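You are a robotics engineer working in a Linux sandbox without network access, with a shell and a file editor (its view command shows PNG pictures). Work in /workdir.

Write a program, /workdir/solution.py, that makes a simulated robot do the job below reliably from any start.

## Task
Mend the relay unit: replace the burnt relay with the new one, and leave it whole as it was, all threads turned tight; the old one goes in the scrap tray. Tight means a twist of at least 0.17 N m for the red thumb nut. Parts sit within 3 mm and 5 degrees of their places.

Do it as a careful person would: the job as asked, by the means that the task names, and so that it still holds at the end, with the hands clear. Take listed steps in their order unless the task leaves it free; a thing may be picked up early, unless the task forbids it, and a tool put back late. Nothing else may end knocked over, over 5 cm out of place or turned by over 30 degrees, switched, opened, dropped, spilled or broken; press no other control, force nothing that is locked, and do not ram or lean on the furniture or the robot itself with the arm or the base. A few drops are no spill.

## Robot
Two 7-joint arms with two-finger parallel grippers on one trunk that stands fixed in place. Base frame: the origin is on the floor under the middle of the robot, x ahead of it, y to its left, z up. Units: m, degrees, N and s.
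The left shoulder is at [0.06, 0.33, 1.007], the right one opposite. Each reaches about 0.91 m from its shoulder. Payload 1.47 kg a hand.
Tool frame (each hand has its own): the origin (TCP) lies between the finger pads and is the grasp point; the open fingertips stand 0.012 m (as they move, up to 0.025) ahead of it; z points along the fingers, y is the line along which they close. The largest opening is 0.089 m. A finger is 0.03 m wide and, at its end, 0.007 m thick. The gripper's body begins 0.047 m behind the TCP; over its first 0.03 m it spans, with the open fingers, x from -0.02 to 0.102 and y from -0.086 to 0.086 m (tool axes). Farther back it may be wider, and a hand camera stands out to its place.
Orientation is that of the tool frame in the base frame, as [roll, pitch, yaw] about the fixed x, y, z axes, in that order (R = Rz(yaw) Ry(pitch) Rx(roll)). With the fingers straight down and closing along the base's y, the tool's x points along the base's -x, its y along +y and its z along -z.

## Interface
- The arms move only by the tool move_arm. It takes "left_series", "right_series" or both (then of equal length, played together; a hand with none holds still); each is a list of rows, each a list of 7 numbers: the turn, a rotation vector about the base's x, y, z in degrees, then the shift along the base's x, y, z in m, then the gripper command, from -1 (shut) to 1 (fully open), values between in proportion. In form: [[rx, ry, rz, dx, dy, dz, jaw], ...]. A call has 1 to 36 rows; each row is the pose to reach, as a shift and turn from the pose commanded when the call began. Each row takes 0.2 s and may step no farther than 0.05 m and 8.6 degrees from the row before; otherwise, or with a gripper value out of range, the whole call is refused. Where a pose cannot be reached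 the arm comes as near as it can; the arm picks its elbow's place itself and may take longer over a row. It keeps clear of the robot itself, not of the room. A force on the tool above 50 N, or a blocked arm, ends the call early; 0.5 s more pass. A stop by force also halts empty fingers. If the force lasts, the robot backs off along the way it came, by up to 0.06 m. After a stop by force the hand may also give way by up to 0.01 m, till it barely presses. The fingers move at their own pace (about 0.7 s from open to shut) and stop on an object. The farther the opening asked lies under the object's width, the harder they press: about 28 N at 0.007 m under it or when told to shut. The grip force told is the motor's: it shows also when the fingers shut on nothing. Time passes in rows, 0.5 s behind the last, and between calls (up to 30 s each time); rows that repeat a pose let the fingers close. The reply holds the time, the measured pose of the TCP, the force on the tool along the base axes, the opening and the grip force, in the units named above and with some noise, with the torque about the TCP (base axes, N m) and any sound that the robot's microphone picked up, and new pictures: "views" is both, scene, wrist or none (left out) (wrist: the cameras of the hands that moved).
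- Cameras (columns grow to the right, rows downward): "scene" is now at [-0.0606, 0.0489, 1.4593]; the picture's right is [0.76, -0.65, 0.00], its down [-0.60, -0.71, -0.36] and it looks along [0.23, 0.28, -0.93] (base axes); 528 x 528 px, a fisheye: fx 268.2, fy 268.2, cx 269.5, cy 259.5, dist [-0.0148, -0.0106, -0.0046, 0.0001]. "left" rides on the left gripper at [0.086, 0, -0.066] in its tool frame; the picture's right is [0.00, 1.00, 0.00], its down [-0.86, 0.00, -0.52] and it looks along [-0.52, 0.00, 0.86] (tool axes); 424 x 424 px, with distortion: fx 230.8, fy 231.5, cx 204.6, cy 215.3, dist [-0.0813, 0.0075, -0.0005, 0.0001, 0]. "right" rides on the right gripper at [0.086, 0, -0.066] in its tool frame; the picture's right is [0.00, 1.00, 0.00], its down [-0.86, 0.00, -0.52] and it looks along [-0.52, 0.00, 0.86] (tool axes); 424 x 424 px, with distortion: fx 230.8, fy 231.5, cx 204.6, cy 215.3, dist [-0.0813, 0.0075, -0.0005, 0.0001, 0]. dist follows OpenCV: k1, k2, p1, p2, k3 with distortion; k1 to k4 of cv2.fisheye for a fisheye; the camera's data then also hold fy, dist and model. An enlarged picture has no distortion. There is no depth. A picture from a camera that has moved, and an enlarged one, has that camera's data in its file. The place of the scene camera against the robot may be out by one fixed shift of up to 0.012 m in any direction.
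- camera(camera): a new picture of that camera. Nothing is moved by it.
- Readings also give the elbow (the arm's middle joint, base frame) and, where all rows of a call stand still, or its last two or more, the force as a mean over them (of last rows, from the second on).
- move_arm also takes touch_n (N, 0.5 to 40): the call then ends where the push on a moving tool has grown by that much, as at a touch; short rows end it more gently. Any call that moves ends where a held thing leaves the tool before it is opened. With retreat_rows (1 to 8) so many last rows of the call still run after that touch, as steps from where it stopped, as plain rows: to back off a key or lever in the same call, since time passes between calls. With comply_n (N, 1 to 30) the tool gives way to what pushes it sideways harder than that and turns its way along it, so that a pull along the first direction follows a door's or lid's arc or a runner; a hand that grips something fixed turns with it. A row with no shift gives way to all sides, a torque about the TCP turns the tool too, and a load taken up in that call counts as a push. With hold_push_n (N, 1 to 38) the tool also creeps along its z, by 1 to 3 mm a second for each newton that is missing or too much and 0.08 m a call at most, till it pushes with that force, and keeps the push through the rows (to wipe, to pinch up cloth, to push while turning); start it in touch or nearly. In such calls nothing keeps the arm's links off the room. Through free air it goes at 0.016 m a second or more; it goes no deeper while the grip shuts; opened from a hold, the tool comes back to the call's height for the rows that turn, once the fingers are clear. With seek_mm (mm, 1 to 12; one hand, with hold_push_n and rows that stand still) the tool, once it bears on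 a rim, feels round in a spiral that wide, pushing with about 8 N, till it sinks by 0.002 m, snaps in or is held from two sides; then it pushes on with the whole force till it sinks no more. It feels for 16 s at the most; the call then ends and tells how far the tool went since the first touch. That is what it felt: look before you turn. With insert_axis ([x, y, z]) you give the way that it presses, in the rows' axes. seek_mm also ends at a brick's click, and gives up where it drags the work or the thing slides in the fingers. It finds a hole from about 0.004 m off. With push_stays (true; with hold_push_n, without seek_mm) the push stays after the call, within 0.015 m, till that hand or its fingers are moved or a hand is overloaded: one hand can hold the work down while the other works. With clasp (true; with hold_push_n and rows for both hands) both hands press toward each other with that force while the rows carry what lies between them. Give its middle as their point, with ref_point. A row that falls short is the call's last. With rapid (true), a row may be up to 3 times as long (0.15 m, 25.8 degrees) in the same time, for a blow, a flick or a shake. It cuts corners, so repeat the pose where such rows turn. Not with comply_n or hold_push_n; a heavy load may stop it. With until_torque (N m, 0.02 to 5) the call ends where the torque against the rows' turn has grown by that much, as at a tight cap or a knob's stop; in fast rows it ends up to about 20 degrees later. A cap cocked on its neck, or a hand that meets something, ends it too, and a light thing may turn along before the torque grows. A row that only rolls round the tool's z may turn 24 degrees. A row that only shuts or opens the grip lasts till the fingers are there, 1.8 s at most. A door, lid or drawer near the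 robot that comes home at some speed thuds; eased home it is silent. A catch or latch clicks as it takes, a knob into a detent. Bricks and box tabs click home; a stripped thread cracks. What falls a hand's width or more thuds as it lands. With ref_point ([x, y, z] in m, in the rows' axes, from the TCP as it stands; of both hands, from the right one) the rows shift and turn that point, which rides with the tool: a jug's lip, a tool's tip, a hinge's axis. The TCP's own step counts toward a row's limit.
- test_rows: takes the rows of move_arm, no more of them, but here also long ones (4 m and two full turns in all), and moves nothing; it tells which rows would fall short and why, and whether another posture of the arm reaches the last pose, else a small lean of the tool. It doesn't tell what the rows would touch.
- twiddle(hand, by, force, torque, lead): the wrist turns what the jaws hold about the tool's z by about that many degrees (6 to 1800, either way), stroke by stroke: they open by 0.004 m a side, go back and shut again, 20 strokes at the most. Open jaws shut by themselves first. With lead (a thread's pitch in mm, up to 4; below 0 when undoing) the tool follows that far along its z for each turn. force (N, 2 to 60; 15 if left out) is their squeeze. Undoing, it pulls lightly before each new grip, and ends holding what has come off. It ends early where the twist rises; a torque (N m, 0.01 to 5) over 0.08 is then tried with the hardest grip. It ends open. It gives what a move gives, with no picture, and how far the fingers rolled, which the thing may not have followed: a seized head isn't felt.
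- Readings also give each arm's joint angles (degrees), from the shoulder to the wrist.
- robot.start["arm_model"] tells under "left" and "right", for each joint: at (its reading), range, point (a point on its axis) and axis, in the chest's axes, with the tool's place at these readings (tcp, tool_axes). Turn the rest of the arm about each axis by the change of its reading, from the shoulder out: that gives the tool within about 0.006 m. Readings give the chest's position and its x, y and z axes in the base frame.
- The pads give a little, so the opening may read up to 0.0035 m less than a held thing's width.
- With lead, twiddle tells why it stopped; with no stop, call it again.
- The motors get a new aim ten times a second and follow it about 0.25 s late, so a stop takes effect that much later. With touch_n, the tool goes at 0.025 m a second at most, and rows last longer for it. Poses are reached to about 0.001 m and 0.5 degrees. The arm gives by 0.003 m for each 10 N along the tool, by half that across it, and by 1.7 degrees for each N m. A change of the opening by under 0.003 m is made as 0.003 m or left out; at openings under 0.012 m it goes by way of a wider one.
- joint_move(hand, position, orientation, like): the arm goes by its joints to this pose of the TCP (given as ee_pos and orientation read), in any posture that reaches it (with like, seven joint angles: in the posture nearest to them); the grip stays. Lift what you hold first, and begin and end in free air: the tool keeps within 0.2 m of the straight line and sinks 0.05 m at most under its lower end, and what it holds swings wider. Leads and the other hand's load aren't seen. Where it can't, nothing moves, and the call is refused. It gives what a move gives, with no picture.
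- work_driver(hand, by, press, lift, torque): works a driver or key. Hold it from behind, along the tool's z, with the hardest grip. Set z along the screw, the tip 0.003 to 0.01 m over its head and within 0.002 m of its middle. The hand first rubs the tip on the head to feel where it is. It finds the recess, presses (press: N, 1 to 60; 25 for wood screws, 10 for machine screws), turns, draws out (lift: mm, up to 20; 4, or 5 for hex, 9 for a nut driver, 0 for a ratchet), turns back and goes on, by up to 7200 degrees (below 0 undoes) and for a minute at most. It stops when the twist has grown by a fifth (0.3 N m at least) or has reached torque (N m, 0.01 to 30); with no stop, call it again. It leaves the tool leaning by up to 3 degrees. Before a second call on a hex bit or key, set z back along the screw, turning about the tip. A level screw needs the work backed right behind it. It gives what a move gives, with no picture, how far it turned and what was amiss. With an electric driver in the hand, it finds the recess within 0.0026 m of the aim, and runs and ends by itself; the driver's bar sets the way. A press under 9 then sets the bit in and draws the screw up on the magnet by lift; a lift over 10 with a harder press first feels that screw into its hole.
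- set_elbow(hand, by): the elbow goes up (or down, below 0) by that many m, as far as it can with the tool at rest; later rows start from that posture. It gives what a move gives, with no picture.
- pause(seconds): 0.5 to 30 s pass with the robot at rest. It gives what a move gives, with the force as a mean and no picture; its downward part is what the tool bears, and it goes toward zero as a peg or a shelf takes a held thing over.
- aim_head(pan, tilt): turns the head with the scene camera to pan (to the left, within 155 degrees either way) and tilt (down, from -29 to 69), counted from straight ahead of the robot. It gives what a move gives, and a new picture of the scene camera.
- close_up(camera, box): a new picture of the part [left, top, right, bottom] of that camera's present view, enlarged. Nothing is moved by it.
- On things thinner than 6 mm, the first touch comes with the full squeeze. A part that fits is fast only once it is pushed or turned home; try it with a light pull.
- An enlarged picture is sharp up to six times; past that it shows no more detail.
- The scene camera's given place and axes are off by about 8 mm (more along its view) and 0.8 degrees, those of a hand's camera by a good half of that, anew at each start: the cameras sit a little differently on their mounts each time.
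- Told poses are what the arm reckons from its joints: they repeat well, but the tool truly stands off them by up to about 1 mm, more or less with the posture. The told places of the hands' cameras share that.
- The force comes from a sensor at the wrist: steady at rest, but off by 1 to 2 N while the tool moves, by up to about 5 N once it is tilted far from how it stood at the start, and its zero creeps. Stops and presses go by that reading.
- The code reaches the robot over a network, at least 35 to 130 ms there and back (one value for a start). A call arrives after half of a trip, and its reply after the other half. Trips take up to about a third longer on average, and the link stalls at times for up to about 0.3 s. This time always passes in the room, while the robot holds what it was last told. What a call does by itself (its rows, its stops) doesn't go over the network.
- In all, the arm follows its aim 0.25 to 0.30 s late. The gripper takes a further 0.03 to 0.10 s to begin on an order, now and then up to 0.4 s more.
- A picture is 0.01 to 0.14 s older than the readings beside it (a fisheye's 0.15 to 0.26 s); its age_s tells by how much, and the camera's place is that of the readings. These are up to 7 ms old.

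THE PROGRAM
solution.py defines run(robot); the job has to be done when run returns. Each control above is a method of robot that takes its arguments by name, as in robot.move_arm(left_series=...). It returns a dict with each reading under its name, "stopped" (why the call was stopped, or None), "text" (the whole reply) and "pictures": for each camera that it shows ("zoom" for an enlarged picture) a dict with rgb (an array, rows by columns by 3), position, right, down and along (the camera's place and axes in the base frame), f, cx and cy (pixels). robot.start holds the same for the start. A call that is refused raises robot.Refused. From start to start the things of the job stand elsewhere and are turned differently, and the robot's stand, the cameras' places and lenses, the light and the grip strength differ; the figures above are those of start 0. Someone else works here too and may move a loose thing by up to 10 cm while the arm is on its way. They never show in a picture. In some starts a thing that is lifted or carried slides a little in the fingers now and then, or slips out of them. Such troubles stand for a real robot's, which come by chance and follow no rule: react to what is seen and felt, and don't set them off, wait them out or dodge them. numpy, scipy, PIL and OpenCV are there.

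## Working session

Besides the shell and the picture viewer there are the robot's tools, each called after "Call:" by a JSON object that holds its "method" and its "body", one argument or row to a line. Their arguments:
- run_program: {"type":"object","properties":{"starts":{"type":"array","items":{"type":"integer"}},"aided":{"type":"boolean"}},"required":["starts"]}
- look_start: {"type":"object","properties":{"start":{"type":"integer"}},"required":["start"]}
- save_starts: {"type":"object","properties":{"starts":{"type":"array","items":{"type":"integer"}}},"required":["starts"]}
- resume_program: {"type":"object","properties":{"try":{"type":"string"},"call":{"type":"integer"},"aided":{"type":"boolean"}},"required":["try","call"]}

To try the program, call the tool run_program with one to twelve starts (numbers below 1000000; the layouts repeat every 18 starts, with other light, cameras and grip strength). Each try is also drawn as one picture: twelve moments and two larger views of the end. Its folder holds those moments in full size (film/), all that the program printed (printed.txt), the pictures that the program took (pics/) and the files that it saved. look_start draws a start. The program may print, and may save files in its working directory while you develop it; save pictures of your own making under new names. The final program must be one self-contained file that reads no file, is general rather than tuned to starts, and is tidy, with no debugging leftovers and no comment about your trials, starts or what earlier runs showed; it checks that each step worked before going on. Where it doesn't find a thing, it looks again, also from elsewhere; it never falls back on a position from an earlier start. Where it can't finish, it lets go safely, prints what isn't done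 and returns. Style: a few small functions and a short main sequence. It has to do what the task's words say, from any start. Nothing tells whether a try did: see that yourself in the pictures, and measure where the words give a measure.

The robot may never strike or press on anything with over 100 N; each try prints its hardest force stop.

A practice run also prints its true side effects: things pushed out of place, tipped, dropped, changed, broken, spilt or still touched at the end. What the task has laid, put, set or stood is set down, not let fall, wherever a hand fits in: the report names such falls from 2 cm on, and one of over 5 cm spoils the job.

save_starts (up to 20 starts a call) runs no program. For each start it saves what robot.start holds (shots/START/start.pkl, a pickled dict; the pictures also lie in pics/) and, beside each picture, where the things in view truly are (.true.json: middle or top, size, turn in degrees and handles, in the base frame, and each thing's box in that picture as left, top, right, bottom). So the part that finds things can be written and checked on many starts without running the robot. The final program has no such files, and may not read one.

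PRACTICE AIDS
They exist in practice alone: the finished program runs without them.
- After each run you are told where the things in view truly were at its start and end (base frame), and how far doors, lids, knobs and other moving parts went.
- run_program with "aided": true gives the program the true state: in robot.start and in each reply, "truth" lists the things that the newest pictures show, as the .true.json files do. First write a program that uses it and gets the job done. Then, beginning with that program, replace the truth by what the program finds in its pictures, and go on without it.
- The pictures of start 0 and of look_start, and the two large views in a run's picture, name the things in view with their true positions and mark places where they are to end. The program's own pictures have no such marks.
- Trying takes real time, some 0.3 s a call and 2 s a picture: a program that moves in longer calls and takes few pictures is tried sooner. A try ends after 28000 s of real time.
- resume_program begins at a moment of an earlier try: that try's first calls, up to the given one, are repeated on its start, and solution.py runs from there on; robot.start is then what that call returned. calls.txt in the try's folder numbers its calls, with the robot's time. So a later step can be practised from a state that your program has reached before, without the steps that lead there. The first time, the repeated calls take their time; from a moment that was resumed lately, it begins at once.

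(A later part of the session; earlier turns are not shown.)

Call:
{"method": "run_program", "body": {
  "starts": [3,9,15,5,8,11],
  "aided": true
}}

```text
start 3: the program ran to its end; ended at 984 s after 403 calls; force stops 0; side effects: none; picture: runs/009_start3/film.png
truly, at the start (base frame, m): clear relay cover middle [0.6, 0.15, 0.783], turned -90.0 degrees; relay middle [0.6, 0.192, 0.782], turned -90.0 degrees; relay middle [0.472, 0.165, 0.754], turned 90.0 degrees; relay middle [0.6, 0.108, 0.782], turned -90.0 degrees; red thumb nut middle [0.6, 0.217, 0.814], turned -90.0 degrees; red thumb nut middle [0.6, 0.083, 0.814], turned -90.0 degrees; burnt relay middle [0.6, 0.15, 0.782], turned -90.0 degrees; switcher scrap top [0.541, 0.373, 0.744], turned -72.0 degrees; scrap tray middle [0.541, 0.373, 0.751], turned -72.0 degrees; relay unit leaflet middle [0.816, 0.139, 0.873], turned -80.0 degrees; wing nut middle [0.702, -0.27, 0.784], turned -90.0 degrees
truly, at the end (base frame, m): clear relay cover middle [0.471, 0.22, 0.764], turned -90.0 degrees; relay middle [0.6, 0.192, 0.782], turned -90.0 degrees; relay middle [0.451, 0.1, 0.758], turned -105.0 degrees; relay middle [0.6, 0.108, 0.782], turned -90.0 degrees; red thumb nut middle [0.54, 0.271, 0.747], turned -18.0 degrees; red thumb nut middle [0.53, 0.022, 0.747], turned -78.0 degrees; burnt relay middle [0.6, 0.15, 0.782], turned -90.0 degrees; switcher scrap top [0.541, 0.373, 0.744], turned -72.0 degrees; scrap tray middle [0.541, 0.373, 0.751], turned -72.0 degrees; wing nut middle [0.702, -0.27, 0.784], turned -90.0 degrees; steel parts dish middle [0.72, -0.27, 0.781], turned -90.0 degrees; nut middle [0.738, -0.25, 0.778], turned -80.0 degrees; nut middle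 [0.74, -0.29, 0.778], turned -50.0 degrees
truly, parts that move: top left desk drawer slides from 0 (shut) to 330 (open) mm: 0 at the start, 0 to 0 on the way, 0 at the end
t145.9 the fingers missed the new relay; looking again
t428.5 the new relay will not stand up; looking again
t961.7 the relays are not to be seen; looking again
t963.4 the relays are not to be seen; looking again
t965.0 the relays are not to be seen; looking again
t966.7 the relays are not to be seen; looking again
t968.4 the relays are not to be seen; looking again
t970.0 the relays are not to be seen; looking again
t971.7 the relays are not to be seen; looking again
t973.4 the relays are not to be seen; looking again
t975.0 the relays are not to be seen; looking again
t976.7 the relays are not to be seen; looking again
t978.4 the relays are not to be seen; looking again
t980.0 the relays are not to be seen; looking again
t980.0 Not done: find the burnt relay; put the burnt relay in the scrap tray; plug the new relay in; put the cover on; tighten the left nut; tighten the right nut; see that the burnt relay is still in the tray
t984.1 calls 402 cpu 22 elbow y 0.386

start 9: the program ran to its end; ended at 254 s after 158 calls; force stops 0; side effects: none; picture: runs/009_start9/film.png
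truly, at the start (base frame, m): clear relay cover middle [0.65, 0.1, 0.783], turned -90.0 degrees; relay middle [0.65, 0.142, 0.782], turned -90.0 degrees; relay middle [0.696, -0.029, 0.754], turned -169.0 degrees; relay middle [0.65, 0.058, 0.782], turned -90.0 degrees; red thumb nut middle [0.65, 0.167, 0.814], turned -90.0 degrees; red thumb nut middle [0.65, 0.033, 0.814], turned -90.0 degrees; burnt relay middle [0.65, 0.1, 0.782], turned -90.0 degrees; switcher scrap top [0.658, 0.286, 0.744], turned -165.0 degrees; scrap tray middle [0.658, 0.286, 0.751], turned -165.0 degrees; wing nut middle [0.752, -0.32, 0.784], turned -90.0 degrees
truly, at the end (base frame, m): clear relay cover middle [0.65, 0.1, 0.783], turned -90.0 degrees; relay middle [0.65, 0.142, 0.782], turned -90.0 degrees; relay middle [0.696, -0.029, 0.754], turned -169.0 degrees; relay middle [0.65, 0.058, 0.782], turned -90.0 degrees; red thumb nut middle [0.65, 0.167, 0.814], turned -90.0 degrees; red thumb nut middle [0.65, 0.033, 0.814], turned -90.0 degrees; burnt relay middle [0.65, 0.1, 0.782], turned -90.0 degrees; switcher scrap top [0.658, 0.286, 0.744], turned -165.0 degrees; scrap tray middle [0.658, 0.286, 0.751], turned -165.0 degrees
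t64.0 the left arm was stopped; looking again
t81.6 the left arm was stopped; looking again
t97.5 the left arm was stopped; looking again
t113.8 the left arm was stopped; looking again
t129.8 the left arm was stopped; looking again
t147.7 the left arm was stopped; looking again
t165.4 the left arm was stopped; looking again
t183.3 the left arm was stopped; looking again
t201.7 the left arm was stopped; looking again
t219.7 the left arm was stopped; looking again
t236.9 the left arm was stopped; looking again
t253.3 the left arm was stopped; looking again
t253.3 Not done: stand the new relay up; take the left nut off; take the right nut off; take the cover off; find the burnt relay; put the burnt relay in the scrap tray; plug the new relay in; put the cover on; tighten the left nut; tighten the right nut; see that the burnt relay is still in the tray
t254.2 calls 157 cpu 15 elbow y 0.3762

start 15: the program ran to its end; ended at 814 s after 300 calls; force stops 0; side effects: none; picture: runs/009_start15/film.png
truly, at the start (base frame, m): clear relay cover middle [0.65, 0.2, 0.783], turned -90.0 degrees; relay middle [0.65, 0.242, 0.782], turned -90.0 degrees; relay middle [0.517, 0.296, 0.754], turned -112.0 degrees; relay middle [0.65, 0.158, 0.782], turned -90.0 degrees; red thumb nut middle [0.65, 0.267, 0.814], turned -90.0 degrees; red thumb nut middle [0.65, 0.133, 0.814], turned -90.0 degrees; burnt relay middle [0.65, 0.2, 0.782], turned -90.0 degrees; switcher scrap top [0.702, 0.439, 0.744], turned -97.0 degrees; wing nut middle [0.752, -0.22, 0.784], turned -90.0 degrees
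truly, at the end (base frame, m): clear relay cover middle [0.531, 0.27, 0.764], turned -90.0 degrees; relay middle [0.65, 0.242, 0.782], turned -90.0 degrees; relay middle [0.531, 0.149, 0.758], turned -90.0 degrees; relay middle [0.65, 0.158, 0.782], turned -90.0 degrees; red thumb nut middle [0.591, 0.319, 0.747], turned -25.0 degrees; red thumb nut middle [0.581, 0.069, 0.747], turned -47.0 degrees; burnt relay middle [0.65, 0.2, 0.782], turned -90.0 degrees; switcher scrap top [0.702, 0.439, 0.744], turned -97.0 degrees
truly, parts that move: top left desk drawer slides from 0 (shut) to 330 (open) mm: 0 at the start, 0 to 0 on the way, 0 at the end
t71.5 the fingers missed the new relay; looking again
t790.6 the relays are not to be seen; looking again
t792.4 the relays are not to be seen; looking again
t794.1 the relays are not to be seen; looking again
t795.9 the relays are not to be seen; looking again
t797.6 the relays are not to be seen; looking again
t799.4 the relays are not to be seen; looking again
t801.1 the relays are not to be seen; looking again
t802.8 the relays are not to be seen; looking again
t804.6 the relays are not to be seen; looking again
t806.3 the relays are not to be seen; looking again
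t808.0 the relays are not to be seen; looking again
t809.7 the relays are not to be seen; looking again
t809.7 Not done: find the burnt relay; put the burnt relay in the scrap tray; plug the new relay in; put the cover on; tighten the left nut; tighten the right nut; see that the burnt relay is still in the tray
t813.8 calls 299 cpu 15 elbow y 0.3849

start 5: the program ran to its end; ended at 1392 s after 630 calls; force stops 0; side effects: none; picture: runs/009_start5/film.png
truly, at the start (base frame, m): clear relay cover middle [0.55, 0.1, 0.783], turned -90.0 degrees; relay middle [0.55, 0.142, 0.782], turned -90.0 degrees; relay middle [0.533, -0.056, 0.754], turned 43.0 degrees; relay middle [0.55, 0.058, 0.782], turned -90.0 degrees; red thumb nut middle [0.55, 0.167, 0.814], turned -90.0 degrees; red thumb nut middle [0.55, 0.033, 0.814], turned -90.0 degrees; burnt relay middle [0.55, 0.1, 0.782], turned -90.0 degrees; switcher scrap top [0.39, 0.091, 0.744], turned -15.0 degrees; scrap tray middle [0.39, 0.091, 0.751], turned -15.0 degrees; relay unit leaflet middle [0.788, 0.179, 0.873], turned -84.0 degrees; wing nut middle [0.652, -0.32, 0.784], turned -90.0 degrees; nut middle [0.688, -0.3, 0.778], turned -80.0 degrees; steel parts dish middle [0.67, -0.32, 0.781], turned -90.0 degrees
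truly, at the end (base frame, m): clear relay cover middle [0.43, 0.25, 0.764], turned -90.0 degrees; relay middle [0.55, 0.142, 0.782], turned -90.0 degrees; relay middle [0.399, -0.033, 0.758], turned -105.0 degrees; relay middle [0.55, 0.058, 0.782], turned -90.0 degrees; red thumb nut middle [0.489, 0.22, 0.747], turned -22.0 degrees; red thumb nut middle [0.48, -0.029, 0.747], turned -80.0 degrees; burnt relay middle [0.55, 0.1, 0.782], turned -90.0 degrees; switcher scrap top [0.39, 0.091, 0.744], turned -15.0 degrees; wing nut middle [0.652, -0.32, 0.784], turned -90.0 degrees; scrap tray middle [0.39, 0.091, 0.751], turned -15.0 degrees; steel parts dish middle [0.67, -0.32, 0.781], turned -90.0 degrees; nut middle [0.688, -0.3, 0.778], turned -80.0 degrees; nut middle [0.69, -0.34, 0.778], turned -50.0 degrees
truly, parts that move: top left desk drawer slides from 0 (shut) to 330 (open) mm: 0 at the start, 0 to 0 on the way, 0 at the end
t332.4 the new relay will not stand up; looking again
t612.0 the new relay will not stand up; looking again
t1367.8 the relays are not to be seen; looking again
t1369.6 the relays are not to be seen; looking again
t1371.3 the relays are not to be seen; looking again
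t1373.1 the relays are not to be seen; looking again
t1374.9 the relays are not to be seen; looking again
t1376.7 the relays are not to be seen; looking again
t1378.5 the relays are not to be seen; looking again
t1380.3 the relays are not to be seen; looking again
t1382.1 the relays are not to be seen; looking again
t1383.9 the relays are not to be seen; looking again
t1385.6 the relays are not to be seen; looking again
t1387.5 the relays are not to be seen; looking again
t1387.5 Not done: find the burnt relay; put the burnt relay in the scrap tray; plug the new relay in; put the cover on; tighten the left nut; tighten the right nut; see that the burnt relay is still in the tray
t1392.0 calls 629 cpu 56 elbow y 0.3681

start 8: the program ran to its end; ended at 281 s after 161 calls; force stops 0; side effects: pressed on wallx- with the arm or base; picture: runs/009_start8/film.png
truly, at the start (base frame, m): clear relay cover middle [0.6, 0.1, 0.783], turned -90.0 degrees; relay middle [0.6, 0.142, 0.782], turned -90.0 degrees; relay middle [0.754, -0.109, 0.754], turned -71.0 degrees; relay middle [0.6, 0.058, 0.782], turned -90.0 degrees; red thumb nut middle [0.6, 0.167, 0.814], turned -90.0 degrees; red thumb nut middle [0.6, 0.033, 0.814], turned -90.0 degrees; burnt relay middle [0.6, 0.1, 0.782], turned -90.0 degrees; switcher scrap top [0.578, 0.278, 0.744], turned -115.0 degrees; scrap tray middle [0.578, 0.278, 0.751], turned -115.0 degrees
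truly, at the end (base frame, m): clear relay cover middle [0.6, 0.1, 0.783], turned -90.0 degrees; relay middle [0.6, 0.142, 0.782], turned -90.0 degrees; relay middle [0.754, -0.109, 0.754], turned -71.0 degrees; relay middle [0.6, 0.058, 0.782], turned -90.0 degrees; red thumb nut middle [0.6, 0.167, 0.814], turned -90.0 degrees; red thumb nut middle [0.6, 0.033, 0.814], turned -90.0 degrees; burnt relay middle [0.6, 0.1, 0.782], turned -90.0 degrees; switcher scrap top [0.578, 0.278, 0.744], turned -115.0 degrees; scrap tray middle [0.578, 0.278, 0.751], turned -115.0 degrees; wing nut middle [0.702, -0.32, 0.784], turned -90.0 degrees; steel parts dish middle [0.72, -0.32, 0.781], turned -90.0 degrees; nut middle [0.738, -0.3, 0.778], turned -80.0 degrees
t74.9 the left arm was stopped; looking again
t94.5 the left arm was stopped; looking again
t113.0 the left arm was stopped; looking again
t132.4 the left arm was stopped; looking again
t152.5 the left arm was stopped; looking again
t170.8 the left arm was stopped; looking again
t190.1 the left arm was stopped; looking again
t207.4 the left arm was stopped; looking again
t225.9 the left arm was stopped; looking again
t244.2 the left arm was stopped; looking again
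t261.4 the left arm was stopped; looking again
t279.7 the left arm was stopped; looking again
t279.7 Not done: stand the new relay up; take the left nut off; take the right nut off; take the cover off; find the burnt relay; put the burnt relay in the scrap tray; plug the new relay in; put the cover on; tighten the left nut; tighten the right nut; see that the burnt relay is still in the tray
t280.6 calls 160 cpu 13 elbow y 0.3762

start 11: the program crashed; ended at 704 s after 217 calls; force stops 0; side effects: switcher burnt is still touched; picture: runs/009_start11/film.png
truly, at the start (base frame, m): clear relay cover middle [0.65, 0.2, 0.783], turned -90.0 degrees; relay middle [0.65, 0.242, 0.782], turned -90.0 degrees; relay middle [0.739, 0.189, 0.754], turned -160.0 degrees; relay middle [0.65, 0.158, 0.782], turned -90.0 degrees; red thumb nut middle [0.65, 0.267, 0.814], turned -90.0 degrees; red thumb nut middle [0.65, 0.133, 0.814], turned -90.0 degrees; burnt relay middle [0.65, 0.2, 0.782], turned -90.0 degrees; switcher scrap top [0.608, 0.428, 0.744], turned -87.0 degrees; scrap tray middle [0.608, 0.428, 0.751], turned -87.0 degrees; wing nut middle [0.752, -0.22, 0.784], turned -90.0 degrees; steel parts dish middle [0.77, -0.22, 0.781], turned -90.0 degrees; nut middle [0.788, -0.2, 0.778], turned -80.0 degrees
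truly, at the end (base frame, m): clear relay cover middle [0.519, 0.27, 0.764], turned -90.0 degrees; relay middle [0.65, 0.242, 0.782], turned -90.0 degrees; relay middle [0.498, 0.147, 0.758], turned -105.0 degrees; relay middle [0.65, 0.158, 0.782], turned -90.0 degrees; red thumb nut middle [0.58, 0.321, 0.747], turned -25.0 degrees; red thumb nut middle [0.589, 0.071, 0.747], turned -48.0 degrees; burnt relay middle [0.609, 0.43, 0.782], turned -90.0 degrees; switcher scrap top [0.608, 0.428, 0.744], turned -87.0 degrees; scrap tray middle [0.608, 0.428, 0.751], turned -87.0 degrees; relay unit leaflet middle [0.916, 0.209, 0.873], turned -100.0 degrees
truly, parts that move: top left desk drawer slides from 0 (shut) to 330 (open) mm: 0 at the start, 0 to 0 on the way, 0 at the end
t674.0 the relays are not to be seen; looking again
Traceback (most recent call last):
  File "solution.py", line 1130, in run
    _run(p)
    ~~~~^^^
  File "solution.py", line 1037, in run
    if not attempt(site, *step):
           ~~~~~~~^^^^^^^^^^^^^
  File "solution.py", line 1011, in attempt
    if step(site, *arguments):
       ~~~~^^^^^^^^^^^^^^^^^^
  File "solution.py", line 941, in scrap_old_relay
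    put(site, arm, tray.pos, (WORK_YAW, *arm.attitude[1:]), floor)
    ~~~^^^^^^^^^^^^^^^^^^^^^^^^^^^^^^^^^^^^^^^^^^^^^^^^^^^^^^^^^^^
  File "solution.py", line 723, in put
    if check and arm.look(place, 0.08).read('teal', check).mean() > 0.1:
       ^^^^^
ValueError: The truth value of an array with more than one element is ambiguous. Use a.any() or a.all()
```

```bash
cd /workdir; ls; ls runs; wc -l dev/src/*; cat dev/src/a_see.py
```

```text
__pycache__
dev
pics
runs
shots
solution.py
start0
002_start0
003_start0
004_start0
005_start0
006_start0
006_start14
006_start15
006_start2
007_start1
007_start10
007_start11
007_start13
007_start17
007_start3
007_start4
007_start5
007_start6
007_start7
007_start8
007_start9
008_start11
008_start15
008_start3
008_start5
008_start8
008_start9
009_start11
009_start15
009_start3
009_start5
009_start8
009_start9
  294 dev/src/a_see.py
  139 dev/src/b_arm.py
  386 dev/src/c_site.py
  223 dev/src/d_job.py
 1042 total
"""Mend the relay unit: nuts off, cover off, swap the relay, cover on, nuts tight.

Places are in metres in the base frame, angles in degrees. A hand's attitude is (yaw, tilt, roll):
at (0, 0, 0) its fingers point down and close along y, and its camera is on the robot's side.
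"""
import itertools
from collections import namedtuple

import cv2
import numpy as np
from scipy import ndimage, optimize
from scipy.spatial import ConvexHull
from scipy.spatial.transform import Rotation

X, Y, Z = np.eye(3)
BENCH = 0.74                # rough height of the bench; the true one is found by touch
STUD_SPACING = 0.134
SOCKET_SPACING = 0.042
NUT_LEVEL = 0.074           # heights over the bench on the whole unit: the parts' middles, and their tops
COVER_LEVEL, COVER_TOP = 0.0435, 0.067
RELAY_LEVEL, RELAY_TOP = 0.0475, 0.06
THREAD_LENGTH = 0.005
PITCH_MM = 0.8
TIGHT = 0.25                # N m
WIDEST = 0.0889
FINGERTIP = 0.0245          # ahead of the TCP when shut
WORK_YAW = 90               # the fingers close across the unit
NUT_YAW = 75
TIP_YAW, TIP_TILT = 255, 65     # the attitude in which the hand leaves a thing that it has stood up
LOOKOUTS = [(-0.12, 0.05, 0.35, 0), (0, -0.08, 0.28, 60), (0.02, 0.15, 0.28, 110)]      # from the unit, and yaw

Pose = namedtuple('Pose', 'pos rot')
Grasp = namedtuple('Grasp', 'arm offset attitude opening')


class Trouble(Exception):
    """A step went wrong; another try may put it right."""


# ---------------------------------------------------------------- shapes

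def turn(yaw, tilt=0, roll=0):
    return Rotation.from_euler('ZYX', [yaw, tilt, roll], degrees=True)


def heading(vector):
    return np.degrees(np.arctan2(vector[1], vector[0]))


def wrapped(angle):
    return (angle + 180) % 360 - 180


def tipped(pose):
    """The angle between a thing's top and straight up."""
    return np.degrees(np.arccos(np.clip(pose.rot.apply(Z)[2], -1, 1)))


def yaw_of(pose):
    """The heading of a thing's x axis; if it lies tipped, that of its top."""
    return heading(pose.rot.apply(Z if 20 < tipped(pose) < 160 else X))


def apart(a, b):
    return np.linalg.norm((a - b)[:2])


def at_height(point, z):
    return np.array([point[0], point[1], z])


def placed(points, pose):
    return pose.rot.apply(points) + pose.pos


def local(points, pose):
    return pose.rot.inv().apply(points - pose.pos)


def box(length, width, low, high):
    return np.array(list(itertools.product((-length / 2, length / 2), (-width / 2, width / 2), (low, high))))


def cylinder(radius, low, high):
    return np.array([[radius * np.cos(a), radius * np.sin(a), z]
                     for a in np.linspace(0, 2 * np.pi, 20, endpoint=False) for z in (low, high)])


def grown(corners, margin):
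    return (corners[:, None] + cylinder(margin, 0, 0)[::4]).reshape(-1, 3)


def filled(corners, spacing=0.006):
    """A grid of points that fills the box round the corners."""
    axes = [np.linspace(a, b, int(np.ceil((b - a) / spacing)) + 1) for a, b in zip(corners.min(0), corners.max(0))]
    return np.array(list(itertools.product(*axes)))


class Kind:
    """A kind of thing, in its own frame: z is up when it is fitted, and the fingers close along y.

    corners: its convex coloured part; foot: the colour and points of what stands out under that;
    body: the corners of all of it; rests: the ways it can lie, as (tilt, roll, height of its middle);
    grip: how far over its middle the TCP holds it; lines: the directions along which it is well held.
    """

    def __init__(self, name, colour, corners, rests, grip=0, lines=(Y,), body=None, foot=None):
        self.name, self.colour, self.corners, self.rests, self.grip = name, colour, corners, rests, grip
        self.lines, self.foot = np.array(lines), foot
        self.body = corners if body is None else body
        self.width, self.radius = np.ptp(self.body[:, 1]), np.linalg.norm(self.body, axis=1).max()
        self.hull = ConvexHull(corners)
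        self.coloured = (self.hull.equations[:, 2] > -0.9) | (foot is None or foot[0] == colour)

    def outline(self, view, pose):
        """Pixels of the edges round the coloured faces in view: start, end, and a point on the inner side."""
        shown = (self.hull.equations @ np.append(local(view.eye, pose), 1) > 0) & self.coloured
        face, corner = np.nonzero(shown[:, None] & ~shown[self.hull.neighbors])
        pixels = view.project(placed(self.corners, pose))
        return [pixels[self.hull.simplices[face, (corner + k) % 3]] for k in (1, 2, 0)]

    def askew(self, direction):
        """How badly it is held along a direction, in degrees; by its two ends counts as 20."""
        along_lines, along_z = np.degrees(np.arccos(np.clip([np.abs(self.lines @ direction).max(), abs(direction[2])], 0, 1)))
        return min(along_lines, along_z + 20)


def relay(name, colour):
    return Kind(name, colour, box(0.0274, 0.0274, -0.0112, 0.0124), [(0, 0, 0.0245), (90, 0, 0.014), (180, 0, 0.0125)],
                0.0175, (X, Y), box(0.028, 0.028, -0.0245, 0.0125),
                ('yellow', filled(box(0.014, 0.014, -0.023, -0.015), 0.003)))


NEW, BURNT = relay('new relay', 'orange'), relay('burnt relay', 'sooty')
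KEY_BAR = filled(box(0.01, 0.002, 0.0125, 0.0125), 0.001) - 0.0087 * Y
NUT_HEAD = cylinder(0.0121, -0.002, 0.007)
NUT = Kind('nut', 'red', NUT_HEAD, [(0, 0, 0.007), (35, 0, 0.009), (90, 0, 0.012), (180, 0, 0.007)], 0.0215,
           [turn(yaw).apply(X) for yaw in range(0, 180, 5)], np.vstack([NUT_HEAD, cylinder(0.006, -0.007, -0.007)]),
           ('red', cylinder(0.0045, -0.006, -0.004)))
COVER = Kind('cover', 'clear', box(0.156, 0.052, -0.0235, 0.0235), [(0, 0, 0.0235)], 0.0245)
TRAY = Kind('tray', 'yellow', box(0.107, 0.087, -0.011, 0.011), [(0, 0, 0.011)])


# ---------------------------------------------------------------- seeing

def tint_of(rgb):
    return 2 * (rgb[..., 0] + 1.0) / (rgb[..., 1] + 2.0 + rgb[..., 2])


def colour_masks(rgb, bench_tint):
    """Images from 0 to 1. The clear cover shows only by making the teal bench less teal."""
    rgb = cv2.GaussianBlur(rgb.astype(np.float32), (0, 0), 0.9)
    hue, saturation, value = np.moveaxis(cv2.cvtColor(rgb, cv2.COLOR_RGB2HSV), 2, 0)
    hue = (hue + 90) % 360 - 90
    tint, warmth = tint_of(rgb) - bench_tint, rgb[..., 0] - rgb[..., 2]
    masks = {'red': (hue > -25) & (hue < 13) & (saturation > 0.35) & (warmth > 15),
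             'orange': (hue > 14) & (hue < 40) & (saturation > 0.3),
             'vivid': (hue > 14) & (hue < 40) & (saturation > 0.45) & (warmth > 48),
             'yellow': (hue > 40) & (hue < 80) & (saturation > 0.35),
             'sooty': (hue > -30) & (hue < 42) & (saturation > 0.1) & (warmth > 6) & (warmth < 45) & (value < 110),
             'teal': (hue > 140) & (hue < 215) & (tint < 0.06),
             'pale': (tint > 0.2) & (saturation < 0.3) & (value > 75),
             'film': (tint > 0.06) & (tint < 0.24) & (value > 50),
             'clear': np.clip((tint + 0.02) / 0.17, 0, 1),
             'bright': value / 255}
    return {name: mask.astype(np.float32) for name, mask in masks.items()}


def sample(image, pixels):
    return ndimage.map_coordinates(image, [pixels[..., 1], pixels[..., 0]], order=1, mode='nearest')


def opened(mask, span):
    return cv2.morphologyEx(np.uint8(mask > 0.5), cv2.MORPH_OPEN, np.ones((span, span))) > 0


def paint(image, pixels, value):
    return cv2.fillConvexPoly(image, cv2.convexHull(np.int32(np.round(pixels))), float(value))


class View:
    """A picture's camera, corrected by the measured error of its mount, and the picture's colour masks."""

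    def __init__(self, picture, mount, masks=None):
        self.picture, self.masks = picture, masks
        told = np.array([picture['right'], picture['down'], picture['along']])
        self.axes = Rotation.from_rotvec(mount[:3]).as_matrix() @ told
        self.eye = picture['position'] + mount[3:] @ told
        self.focal = picture['f']
        self.centre = np.array([picture['cx'], picture['cy']])

    def project(self, points):
        seen = (points - self.eye) @ self.axes.T
        return self.centre + self.focal * seen[..., :2] / np.maximum(seen[..., 2:], 0.01)

    def onto(self, pixels, z):
        rays = (pixels - self.centre) / self.focal @ self.axes[:2] + self.axes[2]
        return self.eye + rays * (z - self.eye[2]) / np.minimum(rays[..., 2:], -0.01)

    def behind(self, points, z):
        """The places at a height that lie in line with the points."""
        return self.onto(self.project(points), z)

    def scale(self, point):
        """Pixels per metre at a point."""
        return self.focal / max((point - self.eye) @ self.axes[2], 0.01)

    def read(self, colour, points):
        return sample(self.masks[colour], self.project(points))


def outline_match(image, outline, reach):
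    """How much more the image holds just inside an outline than just outside it, from -1 to 1."""
    start, end, inner = outline
    lengths = np.linalg.norm(end - start, axis=1) + 1e-9
    normals = (end - start)[:, ::-1] * [1, -1] / lengths[:, None]
    inward = reach * normals * np.sign(np.sum(normals * (inner - start), axis=1))[:, None]
    points = start + (end - start) * np.linspace(0.04, 0.96, 12)[:, None, None]
    inside, outside = sample(image, np.array([points + inward, points - inward]))
    return (inside - outside).mean(axis=0) @ lengths / (lengths.sum() + 1e-9)


def matcher(kind, views, point, reach):
    """A function that rates a pose near the point by its outline in the views, blurred by reach."""
    pixels = [max(reach * view.scale(point), 1.5) for view in views]
    images = [cv2.GaussianBlur(view.masks[kind.colour], (0, 0), 0.6 * size) for view, size in zip(views, pixels)]
    return lambda pose: np.mean([outline_match(image, kind.outline(view, pose), size)
                                 for view, image, size in zip(views, images, pixels)])


def fit(kind, views, pose, shifts, turns=(), reaches=(0.004, 0.002, 0.001)):
    """Shift and turn a pose along the given axes till the thing's outline lies on the pictures'."""
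    shifts, turns = np.reshape(shifts, (-1, 3)), np.reshape(turns, (-1, 3))

    def moved(step):
        return Pose(pose.pos + step[:len(shifts)] @ shifts,
                    Rotation.from_rotvec(step[len(shifts):] @ turns / kind.radius) * pose.rot)

    for reach in reaches:
        match = matcher(kind, views, pose.pos, reach)
        simplex = reach * np.eye(len(shifts) + len(turns) + 1)[:, 1:]
        best = optimize.minimize(lambda step: -match(moved(step)), simplex[0], method='Nelder-Mead',
                                 options={'initial_simplex': simplex, 'xatol': reach / 30, 'fatol': 1, 'maxfev': 200})
        pose = moved(best.x)
    return pose, -best.fun


def blobs(kind, view, level, allowed=1):
    """Places at that height where the picture has a patch of the kind's colour and about its size."""
    size = np.sort(np.ptp(kind.body, axis=0))
    span = int(np.clip(0.25 * size[0] * view.scale(view.onto(view.centre, level)), 2, 15))
    mask = opened(view.masks[{COVER: 'film', NEW: 'vivid'}.get(kind, kind.colour)] * allowed, span)
    _, _, stats, middles = cv2.connectedComponentsWithStats(np.uint8(mask))
    points = view.onto(middles[1:], level)
    shares = [area / (size[1] * size[2] * view.scale(p) ** 2) for area, p in zip(stats[1:, cv2.CC_STAT_AREA], points)]
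    return [point for point, share in zip(points, shares) if 0.15 < share < 4]


def centred(kind, view, point, pose):
    """The pose, shifted at its height so that its outline lies round the point in the picture."""
    start, end, _ = kind.outline(view, pose)
    if len(start) == 0:
        return pose
    middle = np.average((start + end) / 2, axis=0, weights=np.linalg.norm(end - start, axis=1))
    return Pose(view.onto(view.project(pose.pos) + view.project(point) - middle, pose.pos[2]), pose.rot)


def foot_bonus(kind, views, pose):
    """A part's body looks alike from several sides; its blades or its collar tell how it lies."""
    if kind.foot is None:
        return 0
    colour, points = kind.foot[0], placed(kind.foot[1], pose)
    return np.mean([0.4 * view.read(colour, points) - 0.2 * view.read('teal', points) for view in views])


def best_pose(kind, views, point, floor=None):
    """The pose of a thing seen at the point, and how well it fits: resting on a floor, or else in any way."""
    reach = np.clip(kind.radius / 8, 0.004, 0.008)
    match, results = matcher(kind, views, point, reach), []
    for tilt, roll, height in kind.rests:
        pos = point if floor is None else views[0].behind(point, floor + height)
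        for side in (0, 90, 180, 270) if tilt % 180 else (0, 90):
            guesses = [centred(kind, views[0], point, Pose(pos, turn(side + yaw, tilt, roll))) for yaw in range(0, 90, 10)]
            freedom = ([X, Y, Z], [X, Y, Z]) if floor is None else ([X, Y], [Z])
            pose, score = fit(kind, views, max(guesses, key=match), *freedom, (reach, 0.002, 0.001))
            results.append((score + foot_bonus(kind, views, pose), score, pose))
    _, score, pose = max(results, key=lambda result: result[0])
    return (keyed(views[0], pose) if kind is NEW and tipped(pose) < 20 else pose), score


def keyed(view, pose):
    """An upright relay's pose, turned by the dark bar on its top that shows which way it plugs in."""
    poses = [Pose(pose.pos, pose.rot * turn(yaw)) for yaw in (0, 90, 180, 270)]
    return min(poses, key=lambda turned: view.read('bright', placed(KEY_BAR, turned)).mean())
```

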